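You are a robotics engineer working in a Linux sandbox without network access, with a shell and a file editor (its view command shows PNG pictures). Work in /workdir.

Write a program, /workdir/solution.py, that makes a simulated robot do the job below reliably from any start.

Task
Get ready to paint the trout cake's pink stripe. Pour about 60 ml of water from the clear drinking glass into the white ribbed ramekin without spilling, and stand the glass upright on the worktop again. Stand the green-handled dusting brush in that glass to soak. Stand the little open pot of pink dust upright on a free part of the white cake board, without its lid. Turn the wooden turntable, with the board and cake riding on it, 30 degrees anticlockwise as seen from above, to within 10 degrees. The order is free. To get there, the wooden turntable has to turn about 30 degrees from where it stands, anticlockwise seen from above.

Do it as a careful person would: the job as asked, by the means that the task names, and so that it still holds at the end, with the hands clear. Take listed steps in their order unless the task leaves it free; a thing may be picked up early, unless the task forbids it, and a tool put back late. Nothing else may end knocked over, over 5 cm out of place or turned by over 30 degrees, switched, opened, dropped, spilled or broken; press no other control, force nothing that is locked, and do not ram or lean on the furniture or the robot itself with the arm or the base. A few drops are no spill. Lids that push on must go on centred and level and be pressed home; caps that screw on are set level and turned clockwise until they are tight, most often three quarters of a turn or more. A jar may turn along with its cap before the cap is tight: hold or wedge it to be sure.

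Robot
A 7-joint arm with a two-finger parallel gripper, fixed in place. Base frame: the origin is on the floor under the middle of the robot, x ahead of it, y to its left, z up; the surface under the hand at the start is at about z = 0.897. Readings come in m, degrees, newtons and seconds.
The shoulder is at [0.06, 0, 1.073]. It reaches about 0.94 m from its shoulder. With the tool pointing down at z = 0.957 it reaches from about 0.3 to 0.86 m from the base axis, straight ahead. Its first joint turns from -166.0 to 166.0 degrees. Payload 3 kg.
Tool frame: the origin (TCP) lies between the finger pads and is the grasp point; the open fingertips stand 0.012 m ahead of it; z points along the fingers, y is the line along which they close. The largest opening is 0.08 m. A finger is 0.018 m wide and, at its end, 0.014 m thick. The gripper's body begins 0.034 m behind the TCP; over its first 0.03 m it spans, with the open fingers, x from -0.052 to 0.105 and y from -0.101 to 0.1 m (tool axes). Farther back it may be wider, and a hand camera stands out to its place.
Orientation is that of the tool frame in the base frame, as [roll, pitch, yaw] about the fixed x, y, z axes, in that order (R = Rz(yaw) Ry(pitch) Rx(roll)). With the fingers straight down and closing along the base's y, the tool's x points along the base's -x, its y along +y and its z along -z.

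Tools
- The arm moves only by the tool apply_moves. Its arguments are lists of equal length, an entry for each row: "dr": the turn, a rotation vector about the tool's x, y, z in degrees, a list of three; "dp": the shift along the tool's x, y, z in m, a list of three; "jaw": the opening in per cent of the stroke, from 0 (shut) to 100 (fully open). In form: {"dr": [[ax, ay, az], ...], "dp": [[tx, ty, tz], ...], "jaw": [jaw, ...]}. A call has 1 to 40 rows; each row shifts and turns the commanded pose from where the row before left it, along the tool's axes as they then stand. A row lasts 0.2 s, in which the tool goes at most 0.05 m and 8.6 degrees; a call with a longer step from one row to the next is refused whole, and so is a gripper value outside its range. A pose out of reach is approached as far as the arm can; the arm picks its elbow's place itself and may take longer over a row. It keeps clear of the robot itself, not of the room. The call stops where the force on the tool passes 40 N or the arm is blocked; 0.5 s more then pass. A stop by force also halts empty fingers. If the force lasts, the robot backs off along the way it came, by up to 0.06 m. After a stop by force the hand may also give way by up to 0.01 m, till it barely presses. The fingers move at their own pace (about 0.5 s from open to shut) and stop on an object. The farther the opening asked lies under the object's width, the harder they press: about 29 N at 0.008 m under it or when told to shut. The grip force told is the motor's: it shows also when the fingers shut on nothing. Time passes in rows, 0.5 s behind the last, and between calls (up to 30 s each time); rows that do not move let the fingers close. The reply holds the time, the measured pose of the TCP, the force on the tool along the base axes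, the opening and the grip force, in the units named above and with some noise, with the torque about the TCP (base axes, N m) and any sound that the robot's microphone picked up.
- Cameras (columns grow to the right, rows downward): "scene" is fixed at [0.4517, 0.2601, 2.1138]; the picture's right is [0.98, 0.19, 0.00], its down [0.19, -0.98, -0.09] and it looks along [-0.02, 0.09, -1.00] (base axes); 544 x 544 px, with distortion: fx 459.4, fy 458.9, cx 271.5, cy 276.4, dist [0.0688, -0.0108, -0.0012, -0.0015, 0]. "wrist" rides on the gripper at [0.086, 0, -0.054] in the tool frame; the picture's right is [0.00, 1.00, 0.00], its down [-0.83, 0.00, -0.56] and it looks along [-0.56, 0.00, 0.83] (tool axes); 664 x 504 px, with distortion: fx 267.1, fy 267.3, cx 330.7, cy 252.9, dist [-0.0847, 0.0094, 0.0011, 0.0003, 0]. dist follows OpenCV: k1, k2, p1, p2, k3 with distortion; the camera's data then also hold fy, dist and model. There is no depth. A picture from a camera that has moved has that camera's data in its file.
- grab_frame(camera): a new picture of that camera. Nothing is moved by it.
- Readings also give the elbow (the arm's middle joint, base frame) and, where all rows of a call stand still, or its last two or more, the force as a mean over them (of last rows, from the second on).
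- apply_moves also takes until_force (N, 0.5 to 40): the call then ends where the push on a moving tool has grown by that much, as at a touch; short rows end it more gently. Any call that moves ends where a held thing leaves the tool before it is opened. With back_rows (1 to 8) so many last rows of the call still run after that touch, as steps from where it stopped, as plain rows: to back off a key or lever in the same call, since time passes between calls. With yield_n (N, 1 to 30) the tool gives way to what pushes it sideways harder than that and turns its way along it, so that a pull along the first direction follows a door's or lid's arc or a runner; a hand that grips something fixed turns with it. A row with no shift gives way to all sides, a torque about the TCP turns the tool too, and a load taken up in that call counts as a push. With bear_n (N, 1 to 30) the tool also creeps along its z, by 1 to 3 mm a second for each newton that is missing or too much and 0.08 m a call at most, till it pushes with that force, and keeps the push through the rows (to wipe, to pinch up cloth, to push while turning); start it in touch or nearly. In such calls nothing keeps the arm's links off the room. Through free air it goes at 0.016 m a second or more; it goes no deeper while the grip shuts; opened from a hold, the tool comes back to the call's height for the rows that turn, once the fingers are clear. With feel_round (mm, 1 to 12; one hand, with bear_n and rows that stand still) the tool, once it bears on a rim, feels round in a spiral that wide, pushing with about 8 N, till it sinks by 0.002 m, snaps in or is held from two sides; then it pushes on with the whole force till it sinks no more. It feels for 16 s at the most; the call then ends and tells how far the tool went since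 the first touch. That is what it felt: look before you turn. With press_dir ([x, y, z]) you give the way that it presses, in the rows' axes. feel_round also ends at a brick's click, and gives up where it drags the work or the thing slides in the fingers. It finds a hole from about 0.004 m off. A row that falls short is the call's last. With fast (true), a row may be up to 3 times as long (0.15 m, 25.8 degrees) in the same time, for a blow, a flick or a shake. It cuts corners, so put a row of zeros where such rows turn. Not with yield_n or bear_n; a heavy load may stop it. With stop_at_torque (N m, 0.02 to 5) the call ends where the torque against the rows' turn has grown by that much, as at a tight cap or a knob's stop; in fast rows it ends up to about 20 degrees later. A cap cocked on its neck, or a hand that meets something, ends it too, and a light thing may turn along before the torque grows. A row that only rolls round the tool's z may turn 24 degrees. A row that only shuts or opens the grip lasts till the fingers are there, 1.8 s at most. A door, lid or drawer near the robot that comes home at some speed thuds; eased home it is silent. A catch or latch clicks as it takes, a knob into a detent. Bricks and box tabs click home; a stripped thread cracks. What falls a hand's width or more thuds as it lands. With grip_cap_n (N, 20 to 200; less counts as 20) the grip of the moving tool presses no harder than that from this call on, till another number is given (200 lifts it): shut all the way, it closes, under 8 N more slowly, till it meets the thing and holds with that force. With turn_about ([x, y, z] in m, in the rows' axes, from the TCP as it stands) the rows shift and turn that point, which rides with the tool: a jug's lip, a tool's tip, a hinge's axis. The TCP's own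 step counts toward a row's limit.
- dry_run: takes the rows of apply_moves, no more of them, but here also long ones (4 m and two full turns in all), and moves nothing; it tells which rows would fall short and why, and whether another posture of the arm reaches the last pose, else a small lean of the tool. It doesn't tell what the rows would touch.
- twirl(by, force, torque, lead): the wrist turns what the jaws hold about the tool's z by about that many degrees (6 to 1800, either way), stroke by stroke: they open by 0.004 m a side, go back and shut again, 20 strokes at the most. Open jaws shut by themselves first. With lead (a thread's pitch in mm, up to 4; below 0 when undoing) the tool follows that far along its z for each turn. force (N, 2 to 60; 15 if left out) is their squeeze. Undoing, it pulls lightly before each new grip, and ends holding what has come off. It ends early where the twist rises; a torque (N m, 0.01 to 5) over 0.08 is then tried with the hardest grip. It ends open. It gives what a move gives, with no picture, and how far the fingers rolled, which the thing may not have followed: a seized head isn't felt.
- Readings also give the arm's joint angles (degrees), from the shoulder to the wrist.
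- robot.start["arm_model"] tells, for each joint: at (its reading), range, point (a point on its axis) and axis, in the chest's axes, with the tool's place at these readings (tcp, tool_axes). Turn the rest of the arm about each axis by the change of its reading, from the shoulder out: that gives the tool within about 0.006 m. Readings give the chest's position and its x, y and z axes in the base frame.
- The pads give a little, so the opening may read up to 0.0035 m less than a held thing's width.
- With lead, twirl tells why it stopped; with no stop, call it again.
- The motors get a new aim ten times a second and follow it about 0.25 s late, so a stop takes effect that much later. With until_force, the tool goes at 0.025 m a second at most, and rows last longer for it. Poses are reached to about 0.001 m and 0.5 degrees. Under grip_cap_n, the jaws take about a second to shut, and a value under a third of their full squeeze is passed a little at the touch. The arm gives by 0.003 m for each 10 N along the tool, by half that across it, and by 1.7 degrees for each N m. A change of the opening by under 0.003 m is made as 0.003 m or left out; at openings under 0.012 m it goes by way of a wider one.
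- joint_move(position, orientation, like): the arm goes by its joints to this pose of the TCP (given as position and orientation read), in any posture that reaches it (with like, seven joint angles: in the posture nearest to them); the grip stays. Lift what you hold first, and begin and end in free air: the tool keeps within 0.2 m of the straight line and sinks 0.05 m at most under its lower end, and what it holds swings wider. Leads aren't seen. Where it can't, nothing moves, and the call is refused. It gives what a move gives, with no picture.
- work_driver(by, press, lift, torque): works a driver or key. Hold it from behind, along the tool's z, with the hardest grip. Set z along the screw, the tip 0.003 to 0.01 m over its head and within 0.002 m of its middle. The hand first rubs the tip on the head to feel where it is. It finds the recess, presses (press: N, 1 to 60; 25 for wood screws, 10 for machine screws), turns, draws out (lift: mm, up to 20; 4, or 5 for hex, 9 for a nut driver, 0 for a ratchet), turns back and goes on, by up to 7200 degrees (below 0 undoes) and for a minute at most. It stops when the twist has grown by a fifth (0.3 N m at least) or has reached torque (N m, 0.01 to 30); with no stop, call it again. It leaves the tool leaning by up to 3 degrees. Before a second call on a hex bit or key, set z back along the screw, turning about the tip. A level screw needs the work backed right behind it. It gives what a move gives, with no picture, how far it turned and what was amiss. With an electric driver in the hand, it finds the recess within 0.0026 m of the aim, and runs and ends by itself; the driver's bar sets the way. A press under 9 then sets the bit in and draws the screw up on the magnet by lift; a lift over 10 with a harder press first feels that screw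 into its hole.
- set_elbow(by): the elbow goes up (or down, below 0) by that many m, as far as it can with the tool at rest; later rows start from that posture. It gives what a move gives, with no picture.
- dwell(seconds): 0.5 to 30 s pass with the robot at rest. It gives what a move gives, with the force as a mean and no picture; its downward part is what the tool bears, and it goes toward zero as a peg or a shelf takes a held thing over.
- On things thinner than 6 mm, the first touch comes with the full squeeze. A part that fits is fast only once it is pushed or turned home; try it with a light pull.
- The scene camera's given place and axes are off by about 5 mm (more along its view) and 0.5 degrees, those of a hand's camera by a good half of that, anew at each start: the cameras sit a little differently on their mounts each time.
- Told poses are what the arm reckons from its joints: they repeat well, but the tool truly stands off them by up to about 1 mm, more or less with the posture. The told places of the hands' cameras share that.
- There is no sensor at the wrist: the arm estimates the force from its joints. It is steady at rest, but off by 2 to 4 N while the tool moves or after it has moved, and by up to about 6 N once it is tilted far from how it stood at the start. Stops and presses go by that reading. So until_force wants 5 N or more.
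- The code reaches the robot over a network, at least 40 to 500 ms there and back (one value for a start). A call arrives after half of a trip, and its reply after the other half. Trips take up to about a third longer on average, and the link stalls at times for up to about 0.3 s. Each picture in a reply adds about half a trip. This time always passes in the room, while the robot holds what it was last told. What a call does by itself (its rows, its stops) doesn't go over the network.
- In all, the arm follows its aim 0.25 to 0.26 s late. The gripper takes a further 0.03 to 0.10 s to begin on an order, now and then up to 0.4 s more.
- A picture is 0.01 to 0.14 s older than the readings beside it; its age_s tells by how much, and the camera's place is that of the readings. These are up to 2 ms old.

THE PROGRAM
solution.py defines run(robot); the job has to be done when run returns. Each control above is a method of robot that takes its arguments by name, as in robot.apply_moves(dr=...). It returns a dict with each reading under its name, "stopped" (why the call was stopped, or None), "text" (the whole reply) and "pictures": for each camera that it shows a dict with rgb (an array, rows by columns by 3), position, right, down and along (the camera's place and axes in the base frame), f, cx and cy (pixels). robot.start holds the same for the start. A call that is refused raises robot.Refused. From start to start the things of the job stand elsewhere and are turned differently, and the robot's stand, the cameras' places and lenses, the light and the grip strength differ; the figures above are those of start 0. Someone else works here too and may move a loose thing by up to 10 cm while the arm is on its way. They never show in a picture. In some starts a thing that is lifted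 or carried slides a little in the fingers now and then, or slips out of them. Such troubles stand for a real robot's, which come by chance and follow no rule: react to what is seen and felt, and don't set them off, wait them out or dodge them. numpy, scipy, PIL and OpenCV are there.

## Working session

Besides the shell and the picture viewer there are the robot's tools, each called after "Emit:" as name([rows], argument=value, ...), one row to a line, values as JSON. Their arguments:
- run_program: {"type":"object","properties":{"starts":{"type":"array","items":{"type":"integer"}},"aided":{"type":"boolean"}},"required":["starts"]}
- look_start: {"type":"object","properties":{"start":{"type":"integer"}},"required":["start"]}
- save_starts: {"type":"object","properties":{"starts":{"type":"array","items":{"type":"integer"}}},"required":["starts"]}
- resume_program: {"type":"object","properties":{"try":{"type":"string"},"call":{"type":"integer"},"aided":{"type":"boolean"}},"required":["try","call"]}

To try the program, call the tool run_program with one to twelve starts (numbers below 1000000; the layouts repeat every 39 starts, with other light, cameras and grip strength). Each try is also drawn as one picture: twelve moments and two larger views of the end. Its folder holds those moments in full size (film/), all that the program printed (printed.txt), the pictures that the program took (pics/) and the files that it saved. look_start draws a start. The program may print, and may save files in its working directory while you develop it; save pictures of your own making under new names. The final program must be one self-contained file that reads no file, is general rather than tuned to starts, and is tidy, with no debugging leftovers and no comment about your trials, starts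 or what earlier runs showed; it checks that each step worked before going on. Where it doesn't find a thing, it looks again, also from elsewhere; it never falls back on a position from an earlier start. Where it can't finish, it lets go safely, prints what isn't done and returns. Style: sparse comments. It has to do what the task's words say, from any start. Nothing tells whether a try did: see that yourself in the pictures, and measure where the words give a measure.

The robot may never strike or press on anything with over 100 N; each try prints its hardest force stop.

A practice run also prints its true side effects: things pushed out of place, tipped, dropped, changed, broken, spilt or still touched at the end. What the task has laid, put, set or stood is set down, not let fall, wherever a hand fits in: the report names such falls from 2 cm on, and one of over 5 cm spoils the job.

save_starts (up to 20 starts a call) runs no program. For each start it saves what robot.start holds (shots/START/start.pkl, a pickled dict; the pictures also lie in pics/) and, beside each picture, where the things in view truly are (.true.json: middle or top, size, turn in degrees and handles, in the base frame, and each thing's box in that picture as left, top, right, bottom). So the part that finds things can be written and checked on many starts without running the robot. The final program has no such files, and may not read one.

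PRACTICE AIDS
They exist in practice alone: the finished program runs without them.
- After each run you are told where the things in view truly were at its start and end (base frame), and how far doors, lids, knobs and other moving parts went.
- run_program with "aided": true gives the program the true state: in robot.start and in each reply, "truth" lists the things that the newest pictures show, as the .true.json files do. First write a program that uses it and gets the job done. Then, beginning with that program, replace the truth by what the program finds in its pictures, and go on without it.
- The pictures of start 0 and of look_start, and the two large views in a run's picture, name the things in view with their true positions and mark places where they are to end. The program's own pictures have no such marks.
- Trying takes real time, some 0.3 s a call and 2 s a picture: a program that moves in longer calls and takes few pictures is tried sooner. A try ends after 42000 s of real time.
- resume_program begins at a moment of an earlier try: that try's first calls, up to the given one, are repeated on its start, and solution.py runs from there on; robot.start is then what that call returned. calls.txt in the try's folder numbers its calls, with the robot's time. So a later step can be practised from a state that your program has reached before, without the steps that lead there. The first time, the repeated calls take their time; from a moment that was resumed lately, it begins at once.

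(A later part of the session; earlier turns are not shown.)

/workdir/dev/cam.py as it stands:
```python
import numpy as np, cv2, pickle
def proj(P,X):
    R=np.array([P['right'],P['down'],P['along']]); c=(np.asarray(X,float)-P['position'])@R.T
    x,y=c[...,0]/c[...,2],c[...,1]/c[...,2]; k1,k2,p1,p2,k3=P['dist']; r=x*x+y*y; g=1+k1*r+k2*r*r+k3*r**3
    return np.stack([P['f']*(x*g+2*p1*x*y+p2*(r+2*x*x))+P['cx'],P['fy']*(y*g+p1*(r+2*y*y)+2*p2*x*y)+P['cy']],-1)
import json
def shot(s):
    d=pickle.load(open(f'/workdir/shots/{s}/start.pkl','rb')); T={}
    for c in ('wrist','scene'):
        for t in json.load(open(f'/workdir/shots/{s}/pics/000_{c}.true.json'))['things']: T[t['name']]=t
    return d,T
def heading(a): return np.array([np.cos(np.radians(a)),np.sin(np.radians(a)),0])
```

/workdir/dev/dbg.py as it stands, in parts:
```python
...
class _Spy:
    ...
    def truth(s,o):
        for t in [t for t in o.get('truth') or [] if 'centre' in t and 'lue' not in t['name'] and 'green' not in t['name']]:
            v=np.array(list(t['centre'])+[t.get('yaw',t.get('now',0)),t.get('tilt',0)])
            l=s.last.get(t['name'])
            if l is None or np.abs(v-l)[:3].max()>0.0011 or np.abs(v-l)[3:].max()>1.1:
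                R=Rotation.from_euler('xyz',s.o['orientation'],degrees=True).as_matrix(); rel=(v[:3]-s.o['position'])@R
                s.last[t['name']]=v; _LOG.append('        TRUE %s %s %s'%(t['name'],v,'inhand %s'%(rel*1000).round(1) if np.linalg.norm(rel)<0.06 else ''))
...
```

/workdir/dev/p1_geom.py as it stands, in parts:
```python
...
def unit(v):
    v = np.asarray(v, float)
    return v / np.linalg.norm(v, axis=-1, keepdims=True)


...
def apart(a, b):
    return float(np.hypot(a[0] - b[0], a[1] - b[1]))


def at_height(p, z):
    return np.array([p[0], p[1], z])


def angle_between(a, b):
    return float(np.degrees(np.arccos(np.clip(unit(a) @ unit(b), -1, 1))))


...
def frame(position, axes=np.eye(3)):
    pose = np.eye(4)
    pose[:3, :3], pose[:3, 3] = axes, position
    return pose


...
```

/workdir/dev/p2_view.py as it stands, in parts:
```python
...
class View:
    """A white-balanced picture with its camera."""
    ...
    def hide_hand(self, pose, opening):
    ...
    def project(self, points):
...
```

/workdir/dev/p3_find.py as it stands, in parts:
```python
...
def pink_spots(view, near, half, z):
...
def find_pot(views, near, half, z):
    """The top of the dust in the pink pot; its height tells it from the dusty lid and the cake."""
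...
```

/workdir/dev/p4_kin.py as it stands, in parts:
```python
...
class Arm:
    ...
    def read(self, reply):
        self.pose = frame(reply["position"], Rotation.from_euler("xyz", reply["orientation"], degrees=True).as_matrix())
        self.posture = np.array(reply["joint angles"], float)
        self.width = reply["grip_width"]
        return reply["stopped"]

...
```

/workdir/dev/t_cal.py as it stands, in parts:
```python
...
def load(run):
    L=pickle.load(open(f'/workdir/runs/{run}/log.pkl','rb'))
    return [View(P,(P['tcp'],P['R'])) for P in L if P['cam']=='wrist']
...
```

```bash
cd /workdir/dev && cat lib.py summ.py dbg.py build.py; ls ../runs | tail -32; python3 summ.py 016 | cut -c1-260
```

```text
import build,pickle,json,glob,sys,time
from cam import shot
exec(compile(build.src,'SRC','exec'))
np.set_printoptions(precision=4,suppress=True,linewidth=200,legacy='1.25')
LAST={}; LOUD=[False]
def DBG(n,*a):
    LAST[n]=a
    if LOUD[0] and n!='rate': print(n,*a)
def rundir(r): return glob.glob('/workdir/runs/%03d_*'%r)[0]
def metas(r): return {m['n']:m for m in pickle.load(open(rundir(r)+'/views.pkl','rb'))}
def calib(r):
    l=[l for l in open(rundir(r)+'/log.txt') if l.startswith('    calib')][-1].replace('[',' ').replace(']',' ').split()
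    v=np.array(l[4:11],float); return np.r_[v[:3]/1000,np.radians(v[3:6])],v[6]
def view(r,n,correct=True,mask=True):
    m=metas(r)[n]; b=sorted(glob.glob(rundir(r)+'/pics/*.png'))[2+sorted(metas(r)).index(n)][:-4]; P=json.load(open(b+'.json')); P['rgb']=cv2.imread(b+'.png')[...,::-1]
    if m['cam']=='scene': return View(P)
    v=View(P,calib(r)[0] if correct else np.zeros(6)); v.hand=frame(m['position'],Rotation.from_euler('xyz',m['orientation'],degrees=True).as_matrix())
    if mask: v.hide_hand(v.hand,m['width'])
    v.truth={t['name']:t for t in m['truth'] or []}
    return v
import sys,glob,re,numpy as np
def nums(s): return np.array(re.findall(r'-?\d+\.?\d*',s),float)
for d in sorted(sum([glob.glob('/workdir/runs/%s*'%a) for a in sys.argv[1:]],[])):
    L=open(d+'/log.txt').read().split('\n'); ev=[]; held=None; first=None; last={}; call=0; tcp=np.zeros(3); Q={}
    for l in L:
        m=re.match(r'(\d+) (apply|joint|pic)',l)
        if m:
            call=int(m.group(1))
            if m.group(2)!='pic': tcp=nums(l[l.index('['):])[:3]
            if 'STOP' in l and 'changed by as much' not in l: ev.append('%d:STOP %s'%(call,l.split('STOP')[1][18:50]))
            if "['" in l: ev.append('%d:%s'%(call,l[l.index("['"):][:60]))
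        if l.startswith('REFUSED') or 'Error' in l: ev.append(l[:100])
        w=l.split()
        if not w: continue
        if w[0]=='take': held=w[1]; first=None
        if w[0]=='trouble': ev.append('%d:%s'%(call,' '.join(w[4:]))); held=None
        if w[0]=='lower':
            Q.setdefault('lower',[]).append('%.1f'%(1000*float(w[1])))
        if m and m.group(2)=='apply' and held and re.search(r' w(\S+)',l) and float(re.search(r' w(\S+)',l).group(1))>dict(glass=.075,pot=.035,brush=.02)[held]: held=None
        if w[0]=='wood': Q.setdefault('wood',[]).append('%.1f'%(1000*float(w[2])))
        if w[0]=='rest': Q['rest']=['%.1f'%float(w[1])]
        if w[0]=='water': Q.setdefault('ml',[]).append('%.0f'%float(w[1]))
        if w[0]=='cpu': Q['cpu']=[w[1]]
        if w[:3]==['brush','in','glass']: Q.setdefault('in',[]).append(w[3][:4])
        if w[0]=='approach' and np.linalg.norm(nums(l))>0.004: ev.append('%d:off %s %.0f'%(call,w[1],1000*np.linalg.norm(nums(l))))
        if w[0]=='slide' and len(nums(l))>3 and (np.abs(nums(l)[:3]).max()>0.003 or np.abs(nums(l)[3:]).max()>3): ev.append('%d:seen %s'%(call,' '.join(w)))
        if w[0]=='TRUE':
            name=l.split('TRUE ')[1].split(' [')[0]; v=nums(l); key={'water glass':'glass','pink dust pot':'pot','dusting brush':'brush'}.get(name,name)
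            if key==held and len(v)>5:
                if first is None: first=v[5:]
                if np.abs(v[5:]-first).max()>2.5: ev.append('%d:slide %s %s tilt %.0f'%(call,key,(v[5:]-first).round().astype(int),v[4])); first=v[5:]
            elif key in last and np.linalg.norm(v[:3]-last[key][:3])>0.004 and key not in('cake board','trout cake') and not(key=='brush' and 20<v[4]<50):
                ev.append('%d:moved %s %.0fmm (hand %.0fmm) tilt %.0f'%(call,key,1000*np.linalg.norm(v[:3]-last[key][:3]),1000*np.linalg.norm(tcp-last[key][:3]),v[4]))
            last[key]=v
    print(d.split('/')[-1],' '.join(k+' '+'/'.join(v) for k,v in Q.items()))
    if ev: print('     ','; '.join(ev))


import pickle, time, traceback
_LOG=[]; _PICS=[]; _N=[0]
np.set_printoptions(precision=4,suppress=True,linewidth=250,legacy='1.25')
def _s(a):
    if isinstance(a,(float,np.floating)): return '%.4f'%a
    if isinstance(a,np.ndarray) and a.shape==(4,4): return '<lean%.0f>'%angle_between(a[:3,2],-Z)
    if isinstance(a,np.ndarray) and a.shape==(7,): return str(a.round().astype(int))
    if isinstance(a,(list,tuple)): return '('+' '.join(map(_s,a))+')'
    return str(a)
def DBG(n,*a):
    if n in('rate',): return
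    _LOG.append('    '+n+' '+' '.join(map(_s,a)))
class _Spy:
    def __init__(s,r):
        s.r=r; s.start=r.start; s.Refused=r.Refused; s.last={}; s.o=r.start; s.truth(r.start)
    def truth(s,o):
        for t in [t for t in o.get('truth') or [] if 'centre' in t and 'lue' not in t['name'] and 'green' not in t['name']]:
            v=np.array(list(t['centre'])+[t.get('yaw',t.get('now',0)),t.get('tilt',0)])
            l=s.last.get(t['name'])
            if l is None or np.abs(v-l)[:3].max()>0.0011 or np.abs(v-l)[3:].max()>1.1:
                R=Rotation.from_euler('xyz',s.o['orientation'],degrees=True).as_matrix(); rel=(v[:3]-s.o['position'])@R
                s.last[t['name']]=v; _LOG.append('        TRUE %s %s %s'%(t['name'],v,'inhand %s'%(rel*1000).round(1) if np.linalg.norm(rel)<0.06 else ''))
    def __getattr__(s,n):
        def f(**k):
            try: o=getattr(s.r,n)(**k)
            except s.Refused as e:
                _LOG.append('REFUSED %s %s'%(n,e)); raise
            _N[0]+=1
            if n=='grab_frame':
                _PICS.append(dict(n=_N[0],cam=k['camera'],position=s.o['position'],orientation=s.o['orientation'],width=s.o['grip_width'],q=s.o['joint angles'],truth=o.get('truth')))
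                _LOG.append('%d pic %s'%(_N[0],k['camera']))
            else:
                s.o=o
                snd=[l for l in o['text'].split('\n') if 'sound' in l or 'hear' in l]
                if n!='dwell' or snd: _LOG.append('%d %s t%.0f %s %s q%s w%.4f F%s %s %s'%(_N[0],n[:5],o['time'],len(k.get('dr',[])),o['position'],np.round(o['joint angles']).astype(int),o['grip_width'],np.round(o['wrist_force']).astype(int),'STOP '+o['stopped'] if o['stopped'] else '',snd or ''))
            s.truth(o)
            return o
        return f
_run=run
def run(robot):
    t=time.process_time()
    try: _run(_Spy(robot))
    except Exception:
        _LOG.append(traceback.format_exc()); print(traceback.format_exc()[-600:])
    finally:
        open('log.txt','w').write('\n'.join(_LOG)+'\ncpu %.0f\n'%(time.process_time()-t)); pickle.dump(_PICS,open('views.pkl','wb'))
    print([l.strip()[8:] for l in _LOG if l.startswith('    trouble')],[l.split()[1][:5] for l in _LOG if l.startswith('    water')])
import sys,re,glob
src=''.join(open(f).read() for f in sorted(glob.glob('/workdir/dev/p[1-9]_*.py')))
if __name__=='__main__':
    if sys.argv[1]=='final': out=re.sub(r'(?m)^ *DBG\(.*\n','',src)
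    else: out=src+open('/workdir/dev/dbg.py').read()
    compile(out,'s','exec'); open('/workdir/solution.py','w').write(out); print(len(out.split('\n')),'lines')
010_start0
011_start0
012_start5
013_start5
014_start0
014_start14
014_start27
014_start37
014_start38
014_start7
015_start1
015_start10
015_start11
015_start12
015_start15
015_start2
015_start25
015_start3
015_start4
015_start6
015_start8
015_start9
016_start1013
016_start10808
016_start2047
016_start3101
016_start4222
016_start5333
016_start6464
016_start7575
016_start8686
016_start9797
016_start1013 rest 0.8 wood -0.4 ml 109/66/53 lower -0.4/-1.2/0.1/-1.2 in 1.00 cpu 44
      24:the arm fell short; 82:seen slide [ 0.0022 -0.0004 -0.0026] [5.1966 0.6612] 0.4551; 105:seen slide [ 0.0036 -0.0009 -0.0054] [ 7.157 -1.0026] 0.3121; 109:slide glass [ 0 -1  3] tilt 7; 115:moved glass 6mm (hand 27mm) tilt 0
016_start10808 rest 0.8 wood 0.5 ml 109/71/56 lower 0.9/-0.4/-0.3/-0.5 in 1.00 cpu 28
      48:seen slide [ 0.0009 -0.0008 -0.0013] [ 5.8254 -3.242 ] 0.3552; 58:moved glass 6mm (hand 22mm) tilt 0; 71:seen slide [ 0.0002 -0.0002 -0.0018] [ 8.0632 -5.3832] 0.2015; 81:moved glass 6mm (hand 24mm) tilt 0
016_start2047 rest 0.4 wood 0.8 ml 109/62/52 lower -0.8/-0.2/-0.2/-0.4 in 1.00 cpu 27
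      48:seen slide [ 0.0008 -0.0001 -0.0019] [ 3.8224 -3.0501] 0.3529; 58:moved glass 5mm (hand 22mm) tilt 0; 71:seen slide [ 0.0015 -0.0009 -0.0022] [ 6.1091 -5.7079] 0.2893; 75:slide glass [2 1 3] tilt 9; 77:seen slide [ 0.0032 0.0002 -0.0008] [-2.2758 3.82
016_start3101 rest -0.3 wood 0.8 ml 109/64/57 lower -0.3/-0.7/0.2/-0.4/-0.3 cpu 35
      25:the arm fell short; 54:seen slide [-0.0002 -0.0008 -0.0018] [ 4.5871 -2.2271] 0.4898; 58:slide glass [3 1 2] tilt 6; 60:seen slide [ 0.0037 -0.0006 0.0009] [-0. 0.] 0.1970; 64:moved glass 6mm (hand 21mm) tilt 0; 77:seen slide [-0.0007 -0.001 -0.0023] 
016_start4222 rest 0.0 wood 2.0 ml 110/60/49 lower -0.0/-1.6/-0.3/0.8 in 1.00 cpu 76
      23:the arm fell short; 74:seen slide [-0.0012 -0.0004 -0.0023] [ 3.3251 -0.1137] 0.3696; 159:dust on the board the pot doesn't stay in its place
016_start5333 rest 0.8 wood -0.4 ml 110/72/42 lower 0.9/-1.6/-0.0/-1.4 in 1.00 cpu 26
      23:the arm fell short; 51:seen slide [ 0.0019 -0.0011 -0.0026] [ 6.2396 -2.7973] 0.3147; 61:moved glass 6mm (hand 23mm) tilt 0; 74:seen slide [ 0.0016 -0.0004 -0.0037] [ 3.7606 -3.2935] 0.3127; 84:moved glass 4mm (hand 25mm) tilt 0; 104:off pot 4
016_start6464 rest 0.4 wood 0.5 ml 109/67/57 lower 1.1/-1.0/-0.2/-0.7 in 1.00 cpu 25
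      50:seen slide [ 0.0005 -0.0008 -0.001 ] [ 4.1034 -3.8513] 0.3571; 60:moved glass 5mm (hand 22mm) tilt 0; 68:slide glass [1 1 3] tilt 5; 73:seen slide [ 0.0033 -0.0003 -0.0042] [ 7.7834 -2.6605] 0.2270; 83:moved glass 5mm (hand 25mm) tilt 0
016_start7575 rest 0.4 wood 0.6 ml 110/64/52 lower 0.4/-0.2/-0.5/-0.4 in 1.00 cpu 27
      23:the arm fell short; 51:seen slide [ 0.0003 -0.0005 -0.0008] [ 3.8715 -1.6181] 0.4570; 74:seen slide [-0.0004 -0.0009 -0.0026] [ 5.9255 -3.0986] 0.2827; 84:moved glass 6mm (hand 24mm) tilt 0
016_start8686 rest 0.4 wood -0.4 ml 109/70/21 lower -0.3/-12.5/-0.7/-1.4 in 1.00 cpu 39
      23:the arm fell short; 51:seen slide [ 0.0003 0. -0.0162] [ 5.1973 -1.5292] 0.4100; 61:moved glass 8mm (hand 36mm) tilt 0; 72:slide glass [ -8  -1 -11] tilt 61; 72:moved ramekin 13mm (hand 100mm) tilt 0; 74:seen slide [-0.0079 0.0003 -0.0172] [14.9147 -1
016_start9797 rest 0.7 wood -0.2 ml 109/63/57 lower -0.0/-0.9/0.3/-1.4 in 1.00 cpu 38
      24:the arm fell short; 51:seen slide [ 0.0005 -0.001 -0.0013] [ 3.2895 -3.1522] 0.5942; 74:seen slide [ 0.0016 -0.001 -0.0039] [ 6.9277 -1.6606] 0.3173
```

```bash
cd /workdir/dev && diff <(sed -n '1,1400p' ../runs/015_start1/solution.py) ../solution.py | head -230
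```

```text
17c17
< POUR_HEAD = 0.0025  # how high the water still stands over the lip when a pour ends
---
> POUR_HEAD = 0.003  # how high the water still stands over the lip when a pour ends
27c27
< BRUSH_HANDLE, BRUSH_FERRULE, BRUSH_HEAD, BRUSH_AXIS_H = 0.128, 0.043, 0.075, 0.007
---
> BRUSH_HANDLE, BRUSH_HEAD, BRUSH_R, BRUSH_AXIS_H = 0.128, 0.075, 0.005, 0.007
109a110,115
> def difference(a, b):
>     """How far two poses are apart, in metres and in degrees."""
>     turn = Rotation.from_matrix(a[:3, :3].T @ b[:3, :3]).magnitude()
>     return np.array([np.linalg.norm(a[:3, 3] - b[:3, 3]), np.degrees(turn)])
> 
> 
353c359
<     return rim if quality > 0.25 else None
---
>     return rim if quality > 0.4 else None
412a419
>                 neck -= way * max((neck - view.slide_to(neck, neck[2] + BRUSH_R)) @ way, 0)
522a530,535
> def ways_round(axes, n):
>     """Unit vectors all round each of the roughly upright axes."""
>     across = unit(np.cross(axes, [1, 0, 0]))
>     return circle(1, n) @ np.stack([across, np.cross(axes, across), axes], -2)
> 
> 
525,526c538
<     across = unit(np.cross(axis, [1, 0, 0]))
<     ways = circle(1, 120) @ np.array([across, np.cross(axis, across), axis])
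---
>     ways = ways_round(axis, 120)
534c546
<     return rim if quality > 0.2 else None
---
>     return rim if quality > 0.25 else None
537,539c549,554
< def water_score(view, centres, depths):
<     radii = (GLASS_INNER_R - GLASS_TAPER * depths)[:, None, None]
<     return np.mean([outline_score([view], [centres[:, None] + (radii + d) * circle(1, 180) for d in (-gap, gap)],
---
> def water_score(view, rim, axes, depths):
>     """How well the water's edge shows where it would lie for each of the glass's axes and the water's depths."""
>     ways, axes, depths = ways_round(axes, 180), axes[:, None], depths[:, None, None]
>     climb = -ways[..., 2:] / axes[..., 2:]
>     radii = (GLASS_INNER_R - GLASS_TAPER * depths) / (1 - GLASS_TAPER * climb)
>     return np.mean([outline_score([view], [rim - depths * axes + (radii + d) * (ways + climb * axes) for d in (-gap, gap)],
547c562
<     scores = water_score(view, rim - depths[:, None] * Z, depths)
---
>     scores = water_score(view, rim, Z[None], depths)
549c564,565
<     return float(depths[np.argmax(scores)]) if scores.max() > 0.1 else None
---
>     return float(depths[np.argmax(scores)]) if scores.max() > 0.12 else None
> 
550a567,572
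> def fit_held_glass(view, pose, depth):
>     """The pose of the glass in the fingers, from its rim and its water, given the pose that it should have."""
>     rim, slope, spread = pose[:3, 3], np.zeros(2), 0.016
> 
>     def axes(slopes):
>         return unit(pose[:3, 2] + slopes @ pose[:3, :2].T)
552,554d573
< def fit_held_glass(view, rim, depth):
<     """The rim's middle and the axis of a glass held about upright: the axis runs through the water's middle."""
<     axis, spread = Z, 0.016
556c575
<         rim = fit_rim(view, rim, axis, spread)
---
>         rim = fit_rim(view, rim, axes(slope), spread)
558,564c577,582
<             return None
<         slope, quality = best_fit(
<             lambda rows: water_score(view, rim - depth * unit(np.column_stack([rows, np.ones(len(rows))])),
<                                      np.full(len(rows), depth)), [0, 0], [0.4, 0.4], first=400, rounds=4)
<         axis, spread = unit([*slope, 1]), 0.004
<     DBG("held glass", rim, np.degrees(slope), quality)
<     return rim, (axis if quality > 0.1 else Z)
---
>             return pose
>         slope, quality = best_fit(lambda rows: water_score(view, rim, axes(rows), np.array([depth])),
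>                                   [0, 0], [0.35, 0.1], first=400, rounds=4)
>         slope, spread = slope * (quality > 0.2), 0.004
>     DBG("slide", relative(pose, rim), np.degrees(slope), quality)
>     return frame(rim, Rotation.from_rotvec(np.cross(pose[:3, 2], axes(slope))).as_matrix() @ pose[:3, :3])
675,679c693,698
<         turn = Rotation.from_matrix(self.aim[:3, :3].T @ self.pose[:3, :3]).magnitude()
<         if np.linalg.norm(relative(self.aim, self.pose[:3, 3])) > 0.006 or turn > np.radians(3):
<             self.aim = self.pose
<             raise Failed("the arm fell short")
<         return None
---
>         for _ in range(3):
>             if np.all(difference(self.aim, self.pose) < (0.005, 2.5)):
>                 return None
>             self.wait(0.5)
>         self.aim = self.pose
>         raise Failed("the arm fell short")
792c811
<         self.things = {}
---
>         self.things, self.missing = {}, set(FINDERS)
881a901,902
>         if name == "glass" and found is not None and "ramekin" not in self.missing:
>             found = found if apart(found, self.things["ramekin"]) > RAMEKIN_R else None
882a904
>             self.missing.add(name)
884a907
>         self.missing.discard(name)
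899c922,925
<     def search(self, name):
---
>     def locate(self, name):
>         """Searches for a thing unless it was where it was last looked for."""
>         if name not in self.missing:
>             return
909,910d934
<         if name not in self.things:
<             self.search(name)
911a936
>             self.locate(name)
913,922c938,944
<             expected, planned = self.things[name], route(*option).poses
<             views = [self.look(pose) for pose in planned["look"]]
<             if not self.update(name, views, expected, 0.13):
<                 self.search(name)
<                 continue
<             error = np.linalg.inv(planned["grasp"][0]) @ route(*option).poses["grasp"][0]
<             DBG("approach", name, error[:3, 3])
<             if np.linalg.norm(error[:3, 3]) < 0.012 and Rotation.from_matrix(error[:3, :3]).magnitude() < 0.15:
<                 self.arm.move(route(*option).poses["look"][-1])
<                 return option
---
>             planned = route(*option).poses
>             if self.update(name, [self.look(pose) for pose in planned["look"]], self.things[name], 0.13):
>                 poses = route(*option).poses
>                 DBG("approach", name, difference(planned["grasp"][0], poses["grasp"][0])[0])
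>                 if np.all(difference(planned["grasp"][0], poses["grasp"][0]) < (0.012, 8)):
>                     self.arm.move(poses["look"][-1])
>                     return option
971c993
<         self.first_yaw = self.first_ml = None
---
>         self.first_yaw = self.ml_to_keep = None
993a1016,1027
>     def bring(self, name, target, route, options):
>         """Carries a thing to where its target is in sight, planning anew until that is where the route has it."""
>         for _ in range(4):
>             option, expected = self.rank(route, options, name, from_here=True)[0][0], self.things[target]
>             self.carry(name, *route(*option).poses["ready"])
>             if self.update(target, [self.look()], expected, 0.13):
>                 if apart(expected, self.things[target]) < 0.012:
>                     return option
>             elif not self.update(target, [self.overview()], expected, 0.15):
>                 break
>         raise Failed(f"the {target} isn't where it was")
> 
995,997c1029,1039
<         """Lowers what is held until it stands."""
<         self.arm.feel(shifted(pose, 0.006 * Z), speed=0.025) or self.arm.feel(shifted(pose, -0.012 * Z), speed=0.005)
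<         DBG("lower", self.arm.pose[2, 3] - pose[2, 3])
---
>         """Goes down until the hand or its load stands firmly; returns how far above the pose that is."""
>         arm = self.arm
>         arm.feel(shifted(pose, 0.006 * Z), speed=0.025)
>         for _ in range(4):
>             before = arm.pose[2, 3] - pose[2, 3]
>             arm.feel(shifted(pose, -0.012 * Z), speed=0.005)
>             height = arm.pose[2, 3] - pose[2, 3]
>             if height < 0.002 or before - height < 0.0015:
>                 break
>         DBG("lower", height)
>         return height
1096,1097c1138
<         if self.pivot is None:
<             self.see_board()
---
>         self.see_board()
1164,1166c1205,1207
<         view = self.picture()
<         rim = fit_rim(view, self.things["glass"], Z, 0.008)
<         if rim is None or apart(rim, self.things["glass"]) > 0.006:
---
>         view, expected = self.picture(), self.things["glass"]
>         rim = fit_rim(view, expected, Z, 0.012)
>         if rim is None:
1167a1209,1210
>         self.things["glass"] = at_height(rim, expected[2])
>         self.arm.move(shifted(self.arm.aim, self.things["glass"] - expected), speed=0.02)
1171,1172c1214,1215
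<         DBG("water", standing_ml(depth), rim - self.things["glass"])
<         return rim, depth
---
>         DBG("water", standing_ml(depth), rim - expected)
>         return depth
1176,1177c1219
<         if "ramekin" not in self.things:
<             self.search("ramekin")
---
>         self.locate("ramekin")
1183,1186c1225,1226
<             rim, depth = self.measure_water()
<             self.first_ml = self.first_ml or standing_ml(depth)
<             poured = self.first_ml - standing_ml(depth)
<             if poured > POUR_ML - 10:
---
>             depth = self.measure_water()
>             if self.ml_to_keep is not None and standing_ml(depth) < self.ml_to_keep + 8:
1189,1190c1229,1230
<             self.pour_once(rim, depth)
<         raise Failed(f"only {poured:.0f} ml came out")
---
>             self.pour_once(option[1], depth)
>         raise Failed("too little water comes out")
1192,1197c1232,1242
<     def pour_once(self, rim, depth):
<         arm = self.arm
<         flow = tilt_to_retain(standing_ml(depth)), tilt_to_retain(self.first_ml - POUR_ML)
<         hold = np.linalg.inv(frame(self.things["glass"], rot(Z, azimuth(arm.aim[:3, 0])))) @ arm.aim
<         aside = self.away_from_brush()
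<         stand = shifted(arm.aim, aside)
---
>     def checked_hold(self, hold, depth):
>         """The tool's pose in the glass's frame, corrected if the glass is seen to have slid."""
>         expected = self.arm.pose @ np.linalg.inv(hold)
>         seen = fit_held_glass(self.picture(), expected, depth)
>         return hold if np.all(difference(expected, seen) < (0.004, 2.5)) else np.linalg.inv(seen) @ self.arm.pose
> 
```

```bash
cd /workdir/dev && grep -n "" ../runs/016_start3101/log.txt | sed -n '/take brush/,$p' | cut -c1-210 | head -90
```

```text
247:    take brush 0.0102
248:134 apply t243 3 [0.4759, -0.1846, 0.9391] q[-23  -2  -2 142   7  44  50] w0.0102 F[ 0  1 -1]  
249:        TRUE dusting brush [ 0.474 -0.172  0.932 10.    92.   ] inhand [11.9  0.1  8.4]
250:135 apply t244 9 [0.4755, -0.1846, 1.0328] q[-23 -12  -2 137   5  58  52] w0.0000 F[ 0  1 -1] STOP stopped in row 6: the held thing left the tool; the commanded pose is now the measured one 
251:        TRUE dusting brush [ 0.469 -0.189  0.912  7.    92.   ] 
252:    trouble stand the brush in the glass the brush slipped out of the fingers
253:136 apply t246 6 [0.4761, -0.1901, 1.1023] q[-24 -15  -3 130   4  69  53] w0.0000 F[ 0  1 -2]  
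254:137 apply t247 2 [0.4762, -0.1897, 1.1747] q[-23 -16  -3 121   4  80  54] w0.0000 F[-1  1  0]  
255:    rank brush_route 27 180 1.8743 (((<lean6> 280) [-28 -13  -1 117   4  80  50]))
256:138 joint t249 0 [0.4822, -0.2242, 1.1747] q[-29 -13  -1 117   5  80  50] w0.0000 F[0 2 0]  
257:139 apply t250 4 [0.4816, -0.2248, 1.0194] q[-28  -6  -2 133   6  57  48] w0.0300 F[0 1 1]  
258:141 pic wrist
259:    brush head None 0.6596 0.1697 0.1584
260:    brush head None 0.0480 0.0771 0.0419
261:    brush [ 0.4641 -0.1609  0.912  98.4435] 0.0088
262:    approach brush 0.0265
263:    rank brush_route 37 180 0.9235 (((<lean6> 280) [-27 -17  -1 121   5  80  53]))
264:142 apply t254 4 [0.4815, -0.224, 1.1755] q[-28 -13  -2 117   4  80  50] w0.0300 F[ 1  0 -1]  
265:143 joint t254 0 [0.4701, -0.2006, 1.1751] q[-27 -17  -1 121   5  80  52] w0.0300 F[ 0 -1  1]  
266:144 apply t256 4 [0.4701, -0.201, 1.0193] q[-26 -10  -1 137   6  56  50] w0.0300 F[0 1 2]  
267:146 pic wrist
268:    brush head None 0.6283 0.1805 0.1614
269:    brush head None 0.0492 0.0929 0.0327
270:    brush [ 0.4643 -0.1616  0.912  98.2846] 0.0109
271:    approach brush 0.0008
272:147 apply t258 1 [0.47, -0.201, 1.0194] q[-26 -10  -1 137   6  56  51] w0.0300 F[0 1 2]  
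273:148 apply t259 5 [0.47, -0.2012, 0.9493] q[-26  -3  -2 141   7  46  49] w0.0300 F[-1 -1  2]  
274:149 apply t261 5 [0.4704, -0.2015, 0.9247] q[-26   0  -2 142   8  42  49] w0.0300 F[-1  1  0]  
275:150 apply t264 19 [0.47, -0.2016, 0.9187] q[-26   1  -2 142   8  41  48] w0.0300 F[0 1 1] STOP stopped in row 11: the force on the tool changed by as much as was asked; the commanded pose now lies on the ro
276:    lower -0.0003
277:151 apply t264 1 [0.4702, -0.2017, 0.9199] q[-26   0  -2 142   8  41  48] w0.0300 F[0 2 0]  
278:152 apply t266 4 [0.4703, -0.2017, 0.9199] q[-26   0  -2 142   8  41  48] w0.0100 F[0 2 0]  
279:    take brush 0.0100
280:153 apply t267 3 [0.4695, -0.2013, 0.9386] q[-26  -2  -2 142   7  44  49] w0.0100 F[-1  2 -2]  
281:        TRUE dusting brush [ 0.468 -0.188  0.931  7.    92.   ] inhand [12.5  0.5  9. ]
282:154 apply t268 9 [0.4695, -0.2013, 0.9957] q[-26  -8  -2 139   6  52  50] w0.0000 F[-1  2  0] STOP stopped in row 4: the held thing left the tool; the commanded pose is now the measured one 
283:        TRUE dusting brush [ 0.469 -0.192  0.912 10.    92.   ] 
284:    trouble stand the brush in the glass the brush slipped out of the fingers
285:155 apply t270 6 [0.4703, -0.2065, 1.0657] q[-26 -13  -2 133   5  63  51] w0.0000 F[-1  1 -1]  
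286:156 apply t271 3 [0.4701, -0.2065, 1.1745] q[-26 -16  -3 120   4  80  53] w0.0000 F[-1  1  0]  
287:    rank brush_route 0 180 inf ()
288:    trouble stand the brush in the glass the arm has no free way there
289:    rank brush_route 0 180 inf ()
290:    trouble stand the brush in the glass the arm has no free way there
291:    rank brush_route 0 180 inf ()
292:    trouble stand the brush in the glass the arm has no free way there
293:    rank brush_route 0 180 inf ()
294:    trouble stand the brush in the glass the arm has no free way there
295:cpu 35
```

```bash
cd /workdir/dev && sed -n '/def pour_once/,/def away_from/p' ../runs/015_start1/solution.py; ls ../runs/016_start3101; cat ../runs/016_start3101/printed.txt | tail -5; grep -h "held glass" ../runs/01[45]*/log.txt | cut -c1-100
```

```text
    def pour_once(self, rim, depth):
        arm = self.arm
        flow = tilt_to_retain(standing_ml(depth)), tilt_to_retain(self.first_ml - POUR_ML)
        hold = np.linalg.inv(frame(self.things["glass"], rot(Z, azimuth(arm.aim[:3, 0])))) @ arm.aim
        aside = self.away_from_brush()
        stand = shifted(arm.aim, aside)
        self.take("glass", 2 * GLASS_R - 0.007, 2 * GLASS_R + 0.003)
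        self.carry("glass", shifted(stand, 0.012 * Z), speed=0.03)
        self.carry("glass", shifted(stand, GLASS_LIFT * Z), speed=0.06)
        self.put_back = (stand, STROKE)
        self.things["glass"] = self.things["glass"] + aside

        for _ in range(4):
            options = list(itertools.product([hold], POUR_WAYS, POUR_SIDES, [flow], [stand]))
            option = self.rank(self.pour_route, options, "glass", from_here=True)[0][0]
            expected, ready = self.things["ramekin"], self.pour_route(*option).poses["ready"][0]
            self.carry("glass", ready)
            view = self.picture()
            held = fit_held_glass(view, place(arm.pose @ np.linalg.inv(hold), np.zeros(3)), depth)
            DBG("slide", held and held[0] - place(arm.pose @ np.linalg.inv(hold), np.zeros(3)))
            if not (self.update("ramekin", [view], expected, 0.13) or self.update("ramekin", [self.overview()], expected, 0.15)):
                raise Failed("the ramekin is not to be seen")
            if apart(expected, self.things["ramekin"]) < 0.012:
                break
        else:
            raise Failed("the ramekin doesn't stay in its place")

        def tilted(tilts):
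            return self.pouring_poses(*option[:3], tilts, flow)

        # A brisk tilt and a quick return keep the water from running down the glass.
        begin = max(flow[0] - 20, 5)
        down = np.linspace(begin, flow[1], int((flow[1] - begin) / (POUR_RATE * ROW_SECONDS)) + 1)[1:]
        up = np.maximum(flow[1] - np.array([0, 0, 0, 0, 4, 11, 19, 27, 34, 39, 42]), 0)
        self.carry("glass", *tilted([0, begin / 2, begin]), speed=0.06, spin=15)
        try:
            self.carry("glass", *tilted([*down, *up]), speed=0.245, spin=42.5)
            arm.wait(2)
        finally:
            self.carry("glass", *tilted([up[-1] / 2, 0]), ready, speed=0.06, spin=15)
        self.carry("glass", shifted(stand, GLASS_LIFT * Z), shifted(stand, 0.025 * Z))
        self.lower(stand)
        self.let_go()
        arm.wait(1)

    def away_from_brush(self):
calls.txt
film
film.png
log.txt
pics
printed.txt
solution.py
views.pkl
Not done: stand the brush in the glass (the arm has no free way there)
['turn the turntable the arm fell short', 'stand the brush in the glass the brush slipped out of the fingers', 'stand the brush in the glass the brush slipped out of the fingers', 'stand the brush in the glass the arm has no free way there', 'stand the brush in the glass the arm has no free way there', 'stand the brush in the glass the arm has no free way there', 'stand the brush in the glass the arm has no free way there'] ['109.3', '64.08', '56.61']
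    held glass [0.6977 0.1661 1.0361] [-0.5484  0.1502] 0.6096
    held glass [0.5609 0.0901 1.0387] [-1.03    0.3563] 0.5793
    held glass [ 0.4191 -0.8211  1.0432] [-0.9191 -0.7819] 0.5413
    held glass [0.6539 0.1865 1.0474] [-0.8872  0.4702] 0.5790
    held glass [0.4469 0.2408 1.038 ] [-0.9873  0.7345] 0.5984
    held glass [ 0.9009 -0.2477  1.0462] [-0.4247 -0.7993] 0.5685
    held glass [0.6788 0.1937 1.0419] [-1.0363 -0.3545] 0.5338
    held glass [0.8955 0.2364 1.0409] [ 0.7406 -0.1891] 0.5105
    held glass [0.5617 0.3719 1.0403] [-0.8559 -0.5258] 0.6110
    held glass [0.7904 0.3727 1.0347] [ 0.7455 -0.2705] 0.5766
    held glass [0.8213 0.4138 1.0291] [-0.1734  0.4642] 0.6159
    held glass [ 0.8557 -0.1619  1.0447] [ 0.4377 -0.8826] 0.5654
    held glass [0.5281 0.1938 1.0342] [-0.3488  0.6864] 0.5697
    held glass [0.6434 0.2889 1.0447] [-0.0994 -1.1862] 0.5080
    held glass [0.7446 0.348  1.0351] [-0.9269 -0.0334] 0.5865
    held glass [0.8542 0.3553 1.0331] [-0.6494 -0.3844] 0.4491
    held glass [0.7456 0.4512 1.0395] [0.2353 1.8795] 0.6590
    held glass [0.6756 0.2354 1.0445] [-0.9132 -0.2506] 0.4988
```

```bash
cd /workdir/dev && grep -n "pot\|pic" ../runs/016_start4222/log.txt | cut -c1-200 | sed -n '1,75p'
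```

```text
4:        TRUE pink dust pot [  0.772  -0.133   0.914 155.      0.   ] 
13:        TRUE pink pot lid [  0.746  -0.044   0.903 130.    180.   ] 
14:3 pic wrist
19:6 pic wrist
22:9 pic wrist
25:12 pic wrist
29:    pot [ 0.7744 -0.1357  0.9062] 6 (0.0084 0.0034 0.0082 0.0078 0.0029 0.0023 0.0039 0.0075 0.0248 0.0029 0.0022 0.0024)
45:15 pic wrist
48:18 pic wrist
66:30 pic wrist
69:33 pic wrist
77:37 pic wrist
82:41 pic wrist
97:48 pic wrist
101:51 pic wrist
112:57 pic wrist
126:64 pic wrist
140:71 pic wrist
144:74 pic wrist
155:80 pic wrist
169:87 pic wrist
178:93 pic wrist
181:96 pic wrist
184:    spots (([-0.192  0.128] 0.0610) ([-0.116  0.14 ] 0.0488) ([ 0.168 -0.152] 0.0370) ([-0.    -0.156] 0.0320) ([0.156 0.156] 0.0312) ([0.004 0.156] 0.0297))
185:    rank pot_route 161 2916 3.3664 (((20 -60 ([0.6908 0.3796 0.9462] 0.0370) 90 0.1250) [  -1   21    0   79  -20   74 -106]))
188:100 pic wrist
190:103 pic wrist
191:    pot None 0 (0.0165 0.0992 0.0037)
195:107 pic wrist
198:110 pic wrist
199:    pot [ 0.7724 -0.1332  0.9145] 1 (0.0163 -0.0010)
200:    spots (([-0.192  0.128] 0.0610) ([-0.116  0.14 ] 0.0488) ([ 0.168 -0.152] 0.0370) ([-0.    -0.156] 0.0320) ([0.156 0.156] 0.0312) ([0.004 0.156] 0.0297))
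201:    rank pot_route 161 2916 3.3596 (((20 -60 ([0.6908 0.3796 0.9462] 0.0370) 90 0.1250) [  -1   20    0   80  -20   74 -106]))
204:114 pic wrist
206:117 pic wrist
207:    pot None 0 (0.0164 0.1001 0.0035)
211:121 pic wrist
214:124 pic wrist
215:    pot [ 0.7729 -0.1333  0.9157] 1 (0.0175 0.0003)
216:    spots (([-0.192  0.128] 0.0610) ([-0.116  0.14 ] 0.0488) ([ 0.168 -0.152] 0.0370) ([-0.    -0.156] 0.0320) ([0.156 0.156] 0.0312) ([0.004 0.156] 0.0297))
217:    rank pot_route 161 2916 3.3614 (((20 -60 ([0.6908 0.3796 0.9462] 0.0370) 90 0.1250) [  -1   20    0   80  -20   74 -106]))
220:128 pic wrist
222:131 pic wrist
223:    pot None 0 (0.0174 0.1005 0.0037)
227:135 pic wrist
230:138 pic wrist
231:    pot [ 0.7722 -0.1333  0.9162] 1 (0.0180 0.0031)
232:    spots (([-0.192  0.128] 0.0610) ([-0.116  0.14 ] 0.0488) ([ 0.168 -0.152] 0.0370) ([-0.    -0.156] 0.0320) ([0.156 0.156] 0.0312) ([0.004 0.156] 0.0297))
233:    rank pot_route 161 2916 3.3595 (((20 -60 ([0.6908 0.3796 0.9462] 0.0370) 90 0.1250) [  -1   20    0   80  -20   74 -106]))
236:142 pic wrist
238:145 pic wrist
239:    pot None 0 (0.0178 0.0996 0.0040)
243:149 pic wrist
246:152 pic wrist
247:    pot [ 0.7724 -0.1332  0.9162] 1 (0.0180 0.0037)
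248:    spots (([-0.192  0.128] 0.0610) ([-0.116  0.14 ] 0.0488) ([ 0.168 -0.152] 0.0370) ([-0.    -0.156] 0.0320) ([0.156 0.156] 0.0312) ([0.004 0.156] 0.0297))
249:    rank pot_route 161 2916 3.3595 (((20 -60 ([0.6908 0.3796 0.9462] 0.0370) 90 0.1250) [  -1   20    0   80  -20   74 -106]))
252:156 pic wrist
254:159 pic wrist
255:    pot None 0 (0.0175 0.1000 0.0036)
256:    trouble stand the pink dust on the board the pot doesn't stay in its place
261:164 pic wrist
264:167 pic wrist
269:170 pic wrist
272:173 pic wrist
273:    pot [ 0.7724 -0.1331  0.9167] 1 (0.0185 0.0037)
274:    spots (([-0.192  0.128] 0.0610) ([-0.116  0.14 ] 0.0488) ([ 0.172 -0.148] 0.0400) ([ 0.004 -0.156] 0.0312) ([0.004 0.156] 0.0297))
275:    rank pot_route 183 2430 3.4483 (((5 -90 ([0.6923 0.3809 0.9462] 0.0400) -90 0.1250) [ -8  36   0  53  -5  92 -87]))
278:177 pic wrist
280:180 pic wrist
281:    pot [ 0.7732 -0.1315  0.9095] 1 (0.0113)
282:    approach pot 0.0018
286:    take pot 0.0286
288:        TRUE pink dust pot [  0.773  -0.133   0.934 155.      0.   ] inhand [ 1.  -0.3  3.1]
290:        TRUE pink dust pot [   0.693    0.38     1.007 -164.       0.   ] inhand [0.9 0.1 3.1]
```

```bash
cd /workdir/dev && for d in ../runs/01[456]*; do echo "$(basename $d): $(grep -h '^    pot ' $d/log.txt | sed 's/.*\] //; s/0\.0//g' | tr '\n' '|' | cut -c1-170)"; done
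```

```text
014_start0:     pot None 0 (033)|1 (142 036)|1 (180)|1 (151)|
014_start14: 1 (029 029 028 126)|1 (184)|1 (155)|
014_start27:     pot None 0 (018 025 025 057 021 018 031)|1 (170 034)|1 (165)|1 (169)|
014_start37:     pot None 0 ()|1 (169)|1 (208)|1 (201)|
014_start38:     pot None 0 ()|1 (154)|1 (212)|1 (182)|
014_start7:     pot None 0 (028 033 027 029 021 045)|1 (156 046)|1 (196)|1 (151)|
015_start1: 1 (028 026 029 092 029 035 022)|1 (101)|1 (200)|
015_start10: 6 (092 036 076 091 023 029 033 099 243 019 030 027)|1 (129)|1 (169)|
015_start11: 1 (031 027 032 066 028 038 031)|1 (139)|1 (164)|
015_start12: 1 (031 029 038 139 026 035 030)|1 (118)|1 (189)|
015_start15: 6 (138 029 102 023 030 022 091 025 115 023 030 073)|1 (133)|1 (152)|
015_start2: 1 (031 025 037 066 034 040 -015)|1 (128)|1 (156)|
015_start25: 1 (021 034 039 141 037 036 029)|1 (160)|1 (197)|
015_start3:     pot None 0 (032 026 030 041 021 038 054)|1 (143 028)|1 (160)|1 (161)|
015_start4: 3 (084 020 111 147 027 035 029 022 010)|1 (118 020)|1 (159)|
015_start6:     pot None 0 (009 013 016 008 014 033)|1 (141 033)|1 (128)|1 (146)|
015_start8:     pot None 0 (033 031 034 054 014 023 077)|1 (154 053)|1 (168)|1 (166)|
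015_start9:     pot None 0 (023 026 037 025 036 026)|1 (164 045)|1 (172)|1 (160)|
016_start1013:     pot None 0 ()|1 (162)|1 (237)|1 (175)|
016_start10808:     pot None 0 (022 027 039 027 043 037)|1 (176 051)|1 (135)|1 (132)|
016_start2047: 1 (014 023 036 123 026 031 006)|1 (102)|1 (103)|
016_start3101: 5 (034 015 057 137 024 034 157 241 021 027 032)|1 (151)|1 (160)|
016_start4222: 6 (084 034 082 078 029 023 039 075 248 029 022 024)|    pot None 0 (165 992 037)|1 (163 -010)|    pot None 0 (164 0.1001 035)|1 (175 003)|    pot None 0 (174 0.1005 037)|
016_start5333: 1 (029 024 040 064 017 041 046)|1 (144)|1 (167)|
016_start6464:     pot None 0 (024 027 033 040 028 033 029)|1 (147 039)|1 (142)|1 (158)|
016_start7575:     pot None 0 (031 031 035 029 044 053)|1 (155 046)|1 (159)|1 (144)|
016_start8686:     pot None 0 (013 024 025 016 019 051)|1 (205 034)|1 (139)|1 (218)|
016_start9797:     pot None 0 ()|1 (129)|1 (186)|1 (121)|
```

```bash
cd /workdir/dev && cat > lib.py <<'E'
import build,pickle,json,glob,sys,time
from cam import shot
exec(compile(build.src,'SRC','exec'))
np.set_printoptions(precision=4,suppress=True,linewidth=200,legacy='1.25')
LAST={}; LOUD=[False]
def DBG(n,*a):
    LAST[n]=a
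    if LOUD[0] and n!='rate': print(n,*a)
def rundir(r): return '/workdir/runs/'+r if isinstance(r,str) else glob.glob('/workdir/runs/%03d_*'%r)[0]
def runs(*pre): return [d.split('/')[-1] for p in pre for d in sorted(glob.glob('/workdir/runs/%s*'%p))]
def metas(r): return {m['n']:m for m in pickle.load(open(rundir(r)+'/views.pkl','rb'))}
def logof(r): return open(rundir(r)+'/log.txt').read().split('\n')
def before(r,key,k=1):
    "for each log line starting with key: the last k picture numbers"
    out=[];ps=[]
    for l in logof(r):
        w=l.split()
        if len(w)>1 and w[1]=='pic': ps.append(int(w[0]))
        if l.strip().startswith(key): out.append(ps[-k:])
    return out
def calib(r):
    l=[l for l in logof(r) if l.startswith('    calib')][-1].replace('[',' ').replace(']',' ').split()
    v=np.array(l[4:11],float); return np.r_[v[:3]/1000,np.radians(v[3:6])],v[6]
def picfile(r,n): return sorted(glob.glob(rundir(r)+'/pics/*.png'))[2+sorted(metas(r)).index(n)]
def view(r,n,correct=True,mask=True):
    m=metas(r)[n]; b=picfile(r,n)[:-4]; P=json.load(open(b+'.json')); P['rgb']=cv2.imread(b+'.png')[...,::-1]
    if m['cam']=='scene': return View(P)
    v=View(P,calib(r)[0] if correct else np.zeros(6)); v.hand=frame(m['position'],Rotation.from_euler('xyz',m['orientation'],degrees=True).as_matrix())
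    if mask: v.hide_hand(v.hand,m['width'])
    v.truth={t['name']:t for t in m['truth'] or []}
    return v
E
cat > t_p.py <<'E'
from lib import *
tiles=[]
for r in ['016_start4222','015_start3','016_start9797','014_start37']:
    ns=before(r,'approach pot',2)[-1]
    row=[]
    for n in ns:
        v=view(r,n)
        for name in ('pink dust pot','pink pot lid'):
            if name in v.truth:
                c=v.project(v.truth[name]['centre']); d=np.linalg.norm(v.position-v.truth[name]['centre']); s=int(267*0.09/d)
                t=cv2.getRectSubPix(np.clip(v.rgb,0,255).astype(np.uint8),(s,s),tuple(map(float,c)))
                row.append(cv2.resize(t,(220,220),interpolation=cv2.INTER_CUBIC))
            else: row.append(np.zeros((220,220,3),np.uint8))
    tiles.append(np.hstack(row))
cv2.imwrite('/tmp/a.png',np.vstack(tiles)[...,::-1])
E
python3 t_p.py
```

```text
(no output)
```

View /tmp/a.png

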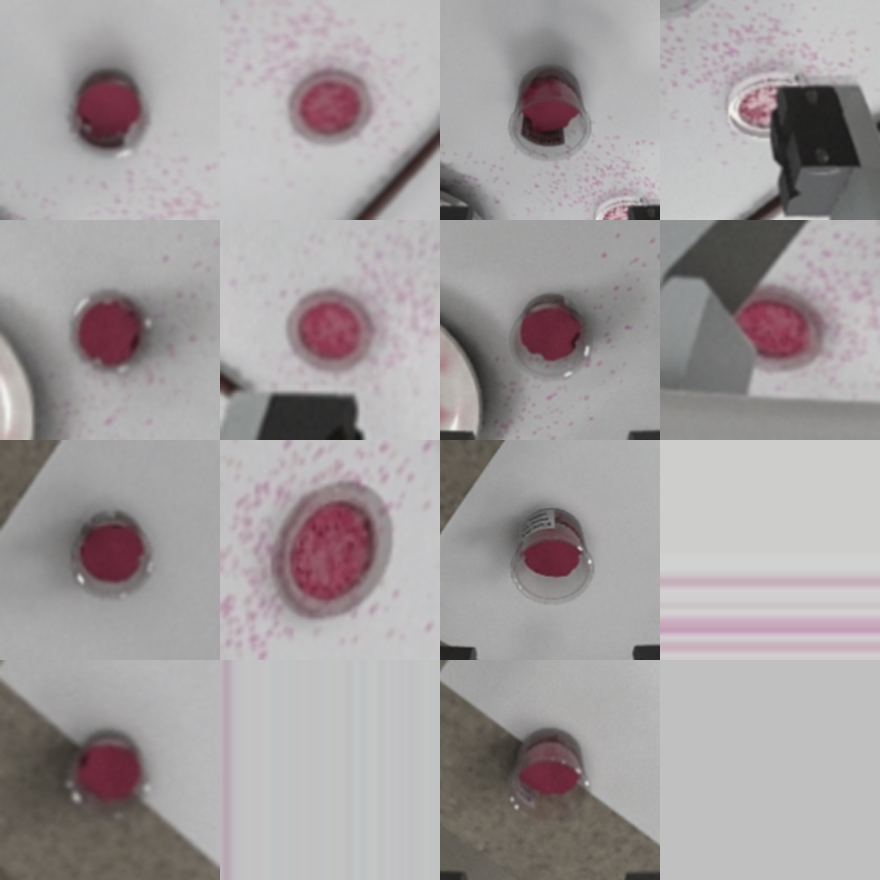

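```bash
cd /workdir/dev && cat > t_p.py <<'E'
from lib import *
for r in runs('014','015','016'):
    ns=before(r,'approach pot',2)[-1]; z=calib(r)[1]
    vs=[view(r,n) for n in ns]; T=np.array(vs[0].truth['pink dust pot']['centre'])
    f=find_pot(vs,T,0.13,z); h=vs[0].hand; x=unit(at_height(h[:3,0],0)); y=np.cross(Z,x)
    e=lambda p:(np.array([(p-T)@x,(p-T)@y])*1000).round(1)
    out=[]
    for v in vs:
        s=min(pink_spots(v,T,0.13,z),key=lambda p:apart(p,T))
        out.append('%s ang %.0f'%(e(s),angle_between(T-v.position,-Z)))
    print(r,e(f) if f is not None else None,'lean %.0f'%angle_between(h[:3,2],-Z),*out)
E
python3 t_p.py
```

```text
014_start0 [-1.  -0.4] lean 20 [-0.9 -0.7] ang 2 [-2.  -0.3] ang 16
014_start14 [ 1.5 -0.9] lean 5 [ 0.3 -1. ] ang 14 [-1.5 -1. ] ang 31
014_start27 [-0.2 -0.5] lean 20 [-0.2 -0.2] ang 1 [-0.7 -0.5] ang 17
014_start37 [0.3 0.2] lean 5 [-1.   0.7] ang 13 [-3.2  0.3] ang 31
014_start38 [1.6 1.3] lean 5 [0.1 1.3] ang 14 [-2.2  1.4] ang 31
014_start7 [ 0.3 -1.1] lean 35 [2.  0.5] ang 16 [ 0.1 -1. ] ang 2
015_start1 [-2.3 -1.3] lean 5 [-1.5 -0.1] ang 13 [-0.3 -1.2] ang 30
015_start10 [-0.6 -0.6] lean 5 [-0.5  0.3] ang 14 [-0.4 -0.6] ang 32
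015_start11 [-0.2 -0. ] lean 20 [-0.2  0.1] ang 1 [-1.   0.1] ang 19
015_start12 [-0.4  0.3] lean 5 [-0.2 -1.5] ang 13 [0.5 0.2] ang 30
015_start15 [-1.2 -0.4] lean 35 [-0.9 -0.4] ang 16 [-1.2 -0.4] ang 2
015_start2 [-0.2  1.9] lean 35 [-0.5  1.4] ang 15 [-0.2  1.9] ang 3
015_start25 [-0.1 -0.4] lean 20 [-0.  -0.3] ang 2 [-0.6 -0.4] ang 15
015_start3 [-1.1 -0.6] lean 20 [-1.1  0.1] ang 1 [-1.7 -0.6] ang 17
015_start4 [-1.5  0. ] lean 5 [-0.6  0.4] ang 14 [0.7 0. ] ang 32
015_start6 [-1.9  0. ] lean 20 [-2.  -0.1] ang 2 [-1.4 -0. ] ang 15
015_start8 [-0.5  0.1] lean 20 [-0.4  0.5] ang 2 [-1.1  0.1] ang 15
015_start9 [ 0.  -0.1] lean 20 [0.1 0.2] ang 2 [-0.6 -0.1] ang 16
016_start1013 None lean 5 [-0.4  0.5] ang 13 [-4.4  0.6] ang 31
016_start10808 [-0.6 -1.4] lean 5 [-0.6 -0.4] ang 13 [-0.5 -1.4] ang 30
016_start2047 [-1.3  0.3] lean 5 [-0.3 -0.9] ang 14 [1.2 0.1] ang 31
016_start3101 [ 0.6 -1.5] lean 20 [ 0.6 -2.1] ang 1 [ 0.1 -1.4] ang 18
016_start4222 [-1.4  1.3] lean 5 [-0.9  0.5] ang 14 [-0.1  1.3] ang 33
016_start5333 [-0.6 -0.6] lean 20 [-0.6 -0.4] ang 2 [-0.8 -0.6] ang 17
016_start6464 [-0.7 -1.8] lean 20 [-0.7 -1.4] ang 2 [-0.8 -1.8] ang 16
016_start7575 [ 0.2 -0.3] lean 20 [ 0.3 -0.1] ang 1 [-0.5 -0.3] ang 17
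016_start8686 [-1.2  0.1] lean 35 [-1.3  1. ] ang 17 [-1.2  0.1] ang 1
016_start9797 [ 0.4 -0.8] lean 5 [-0.6 -0.6] ang 13 [-2.3 -0.9] ang 31
```

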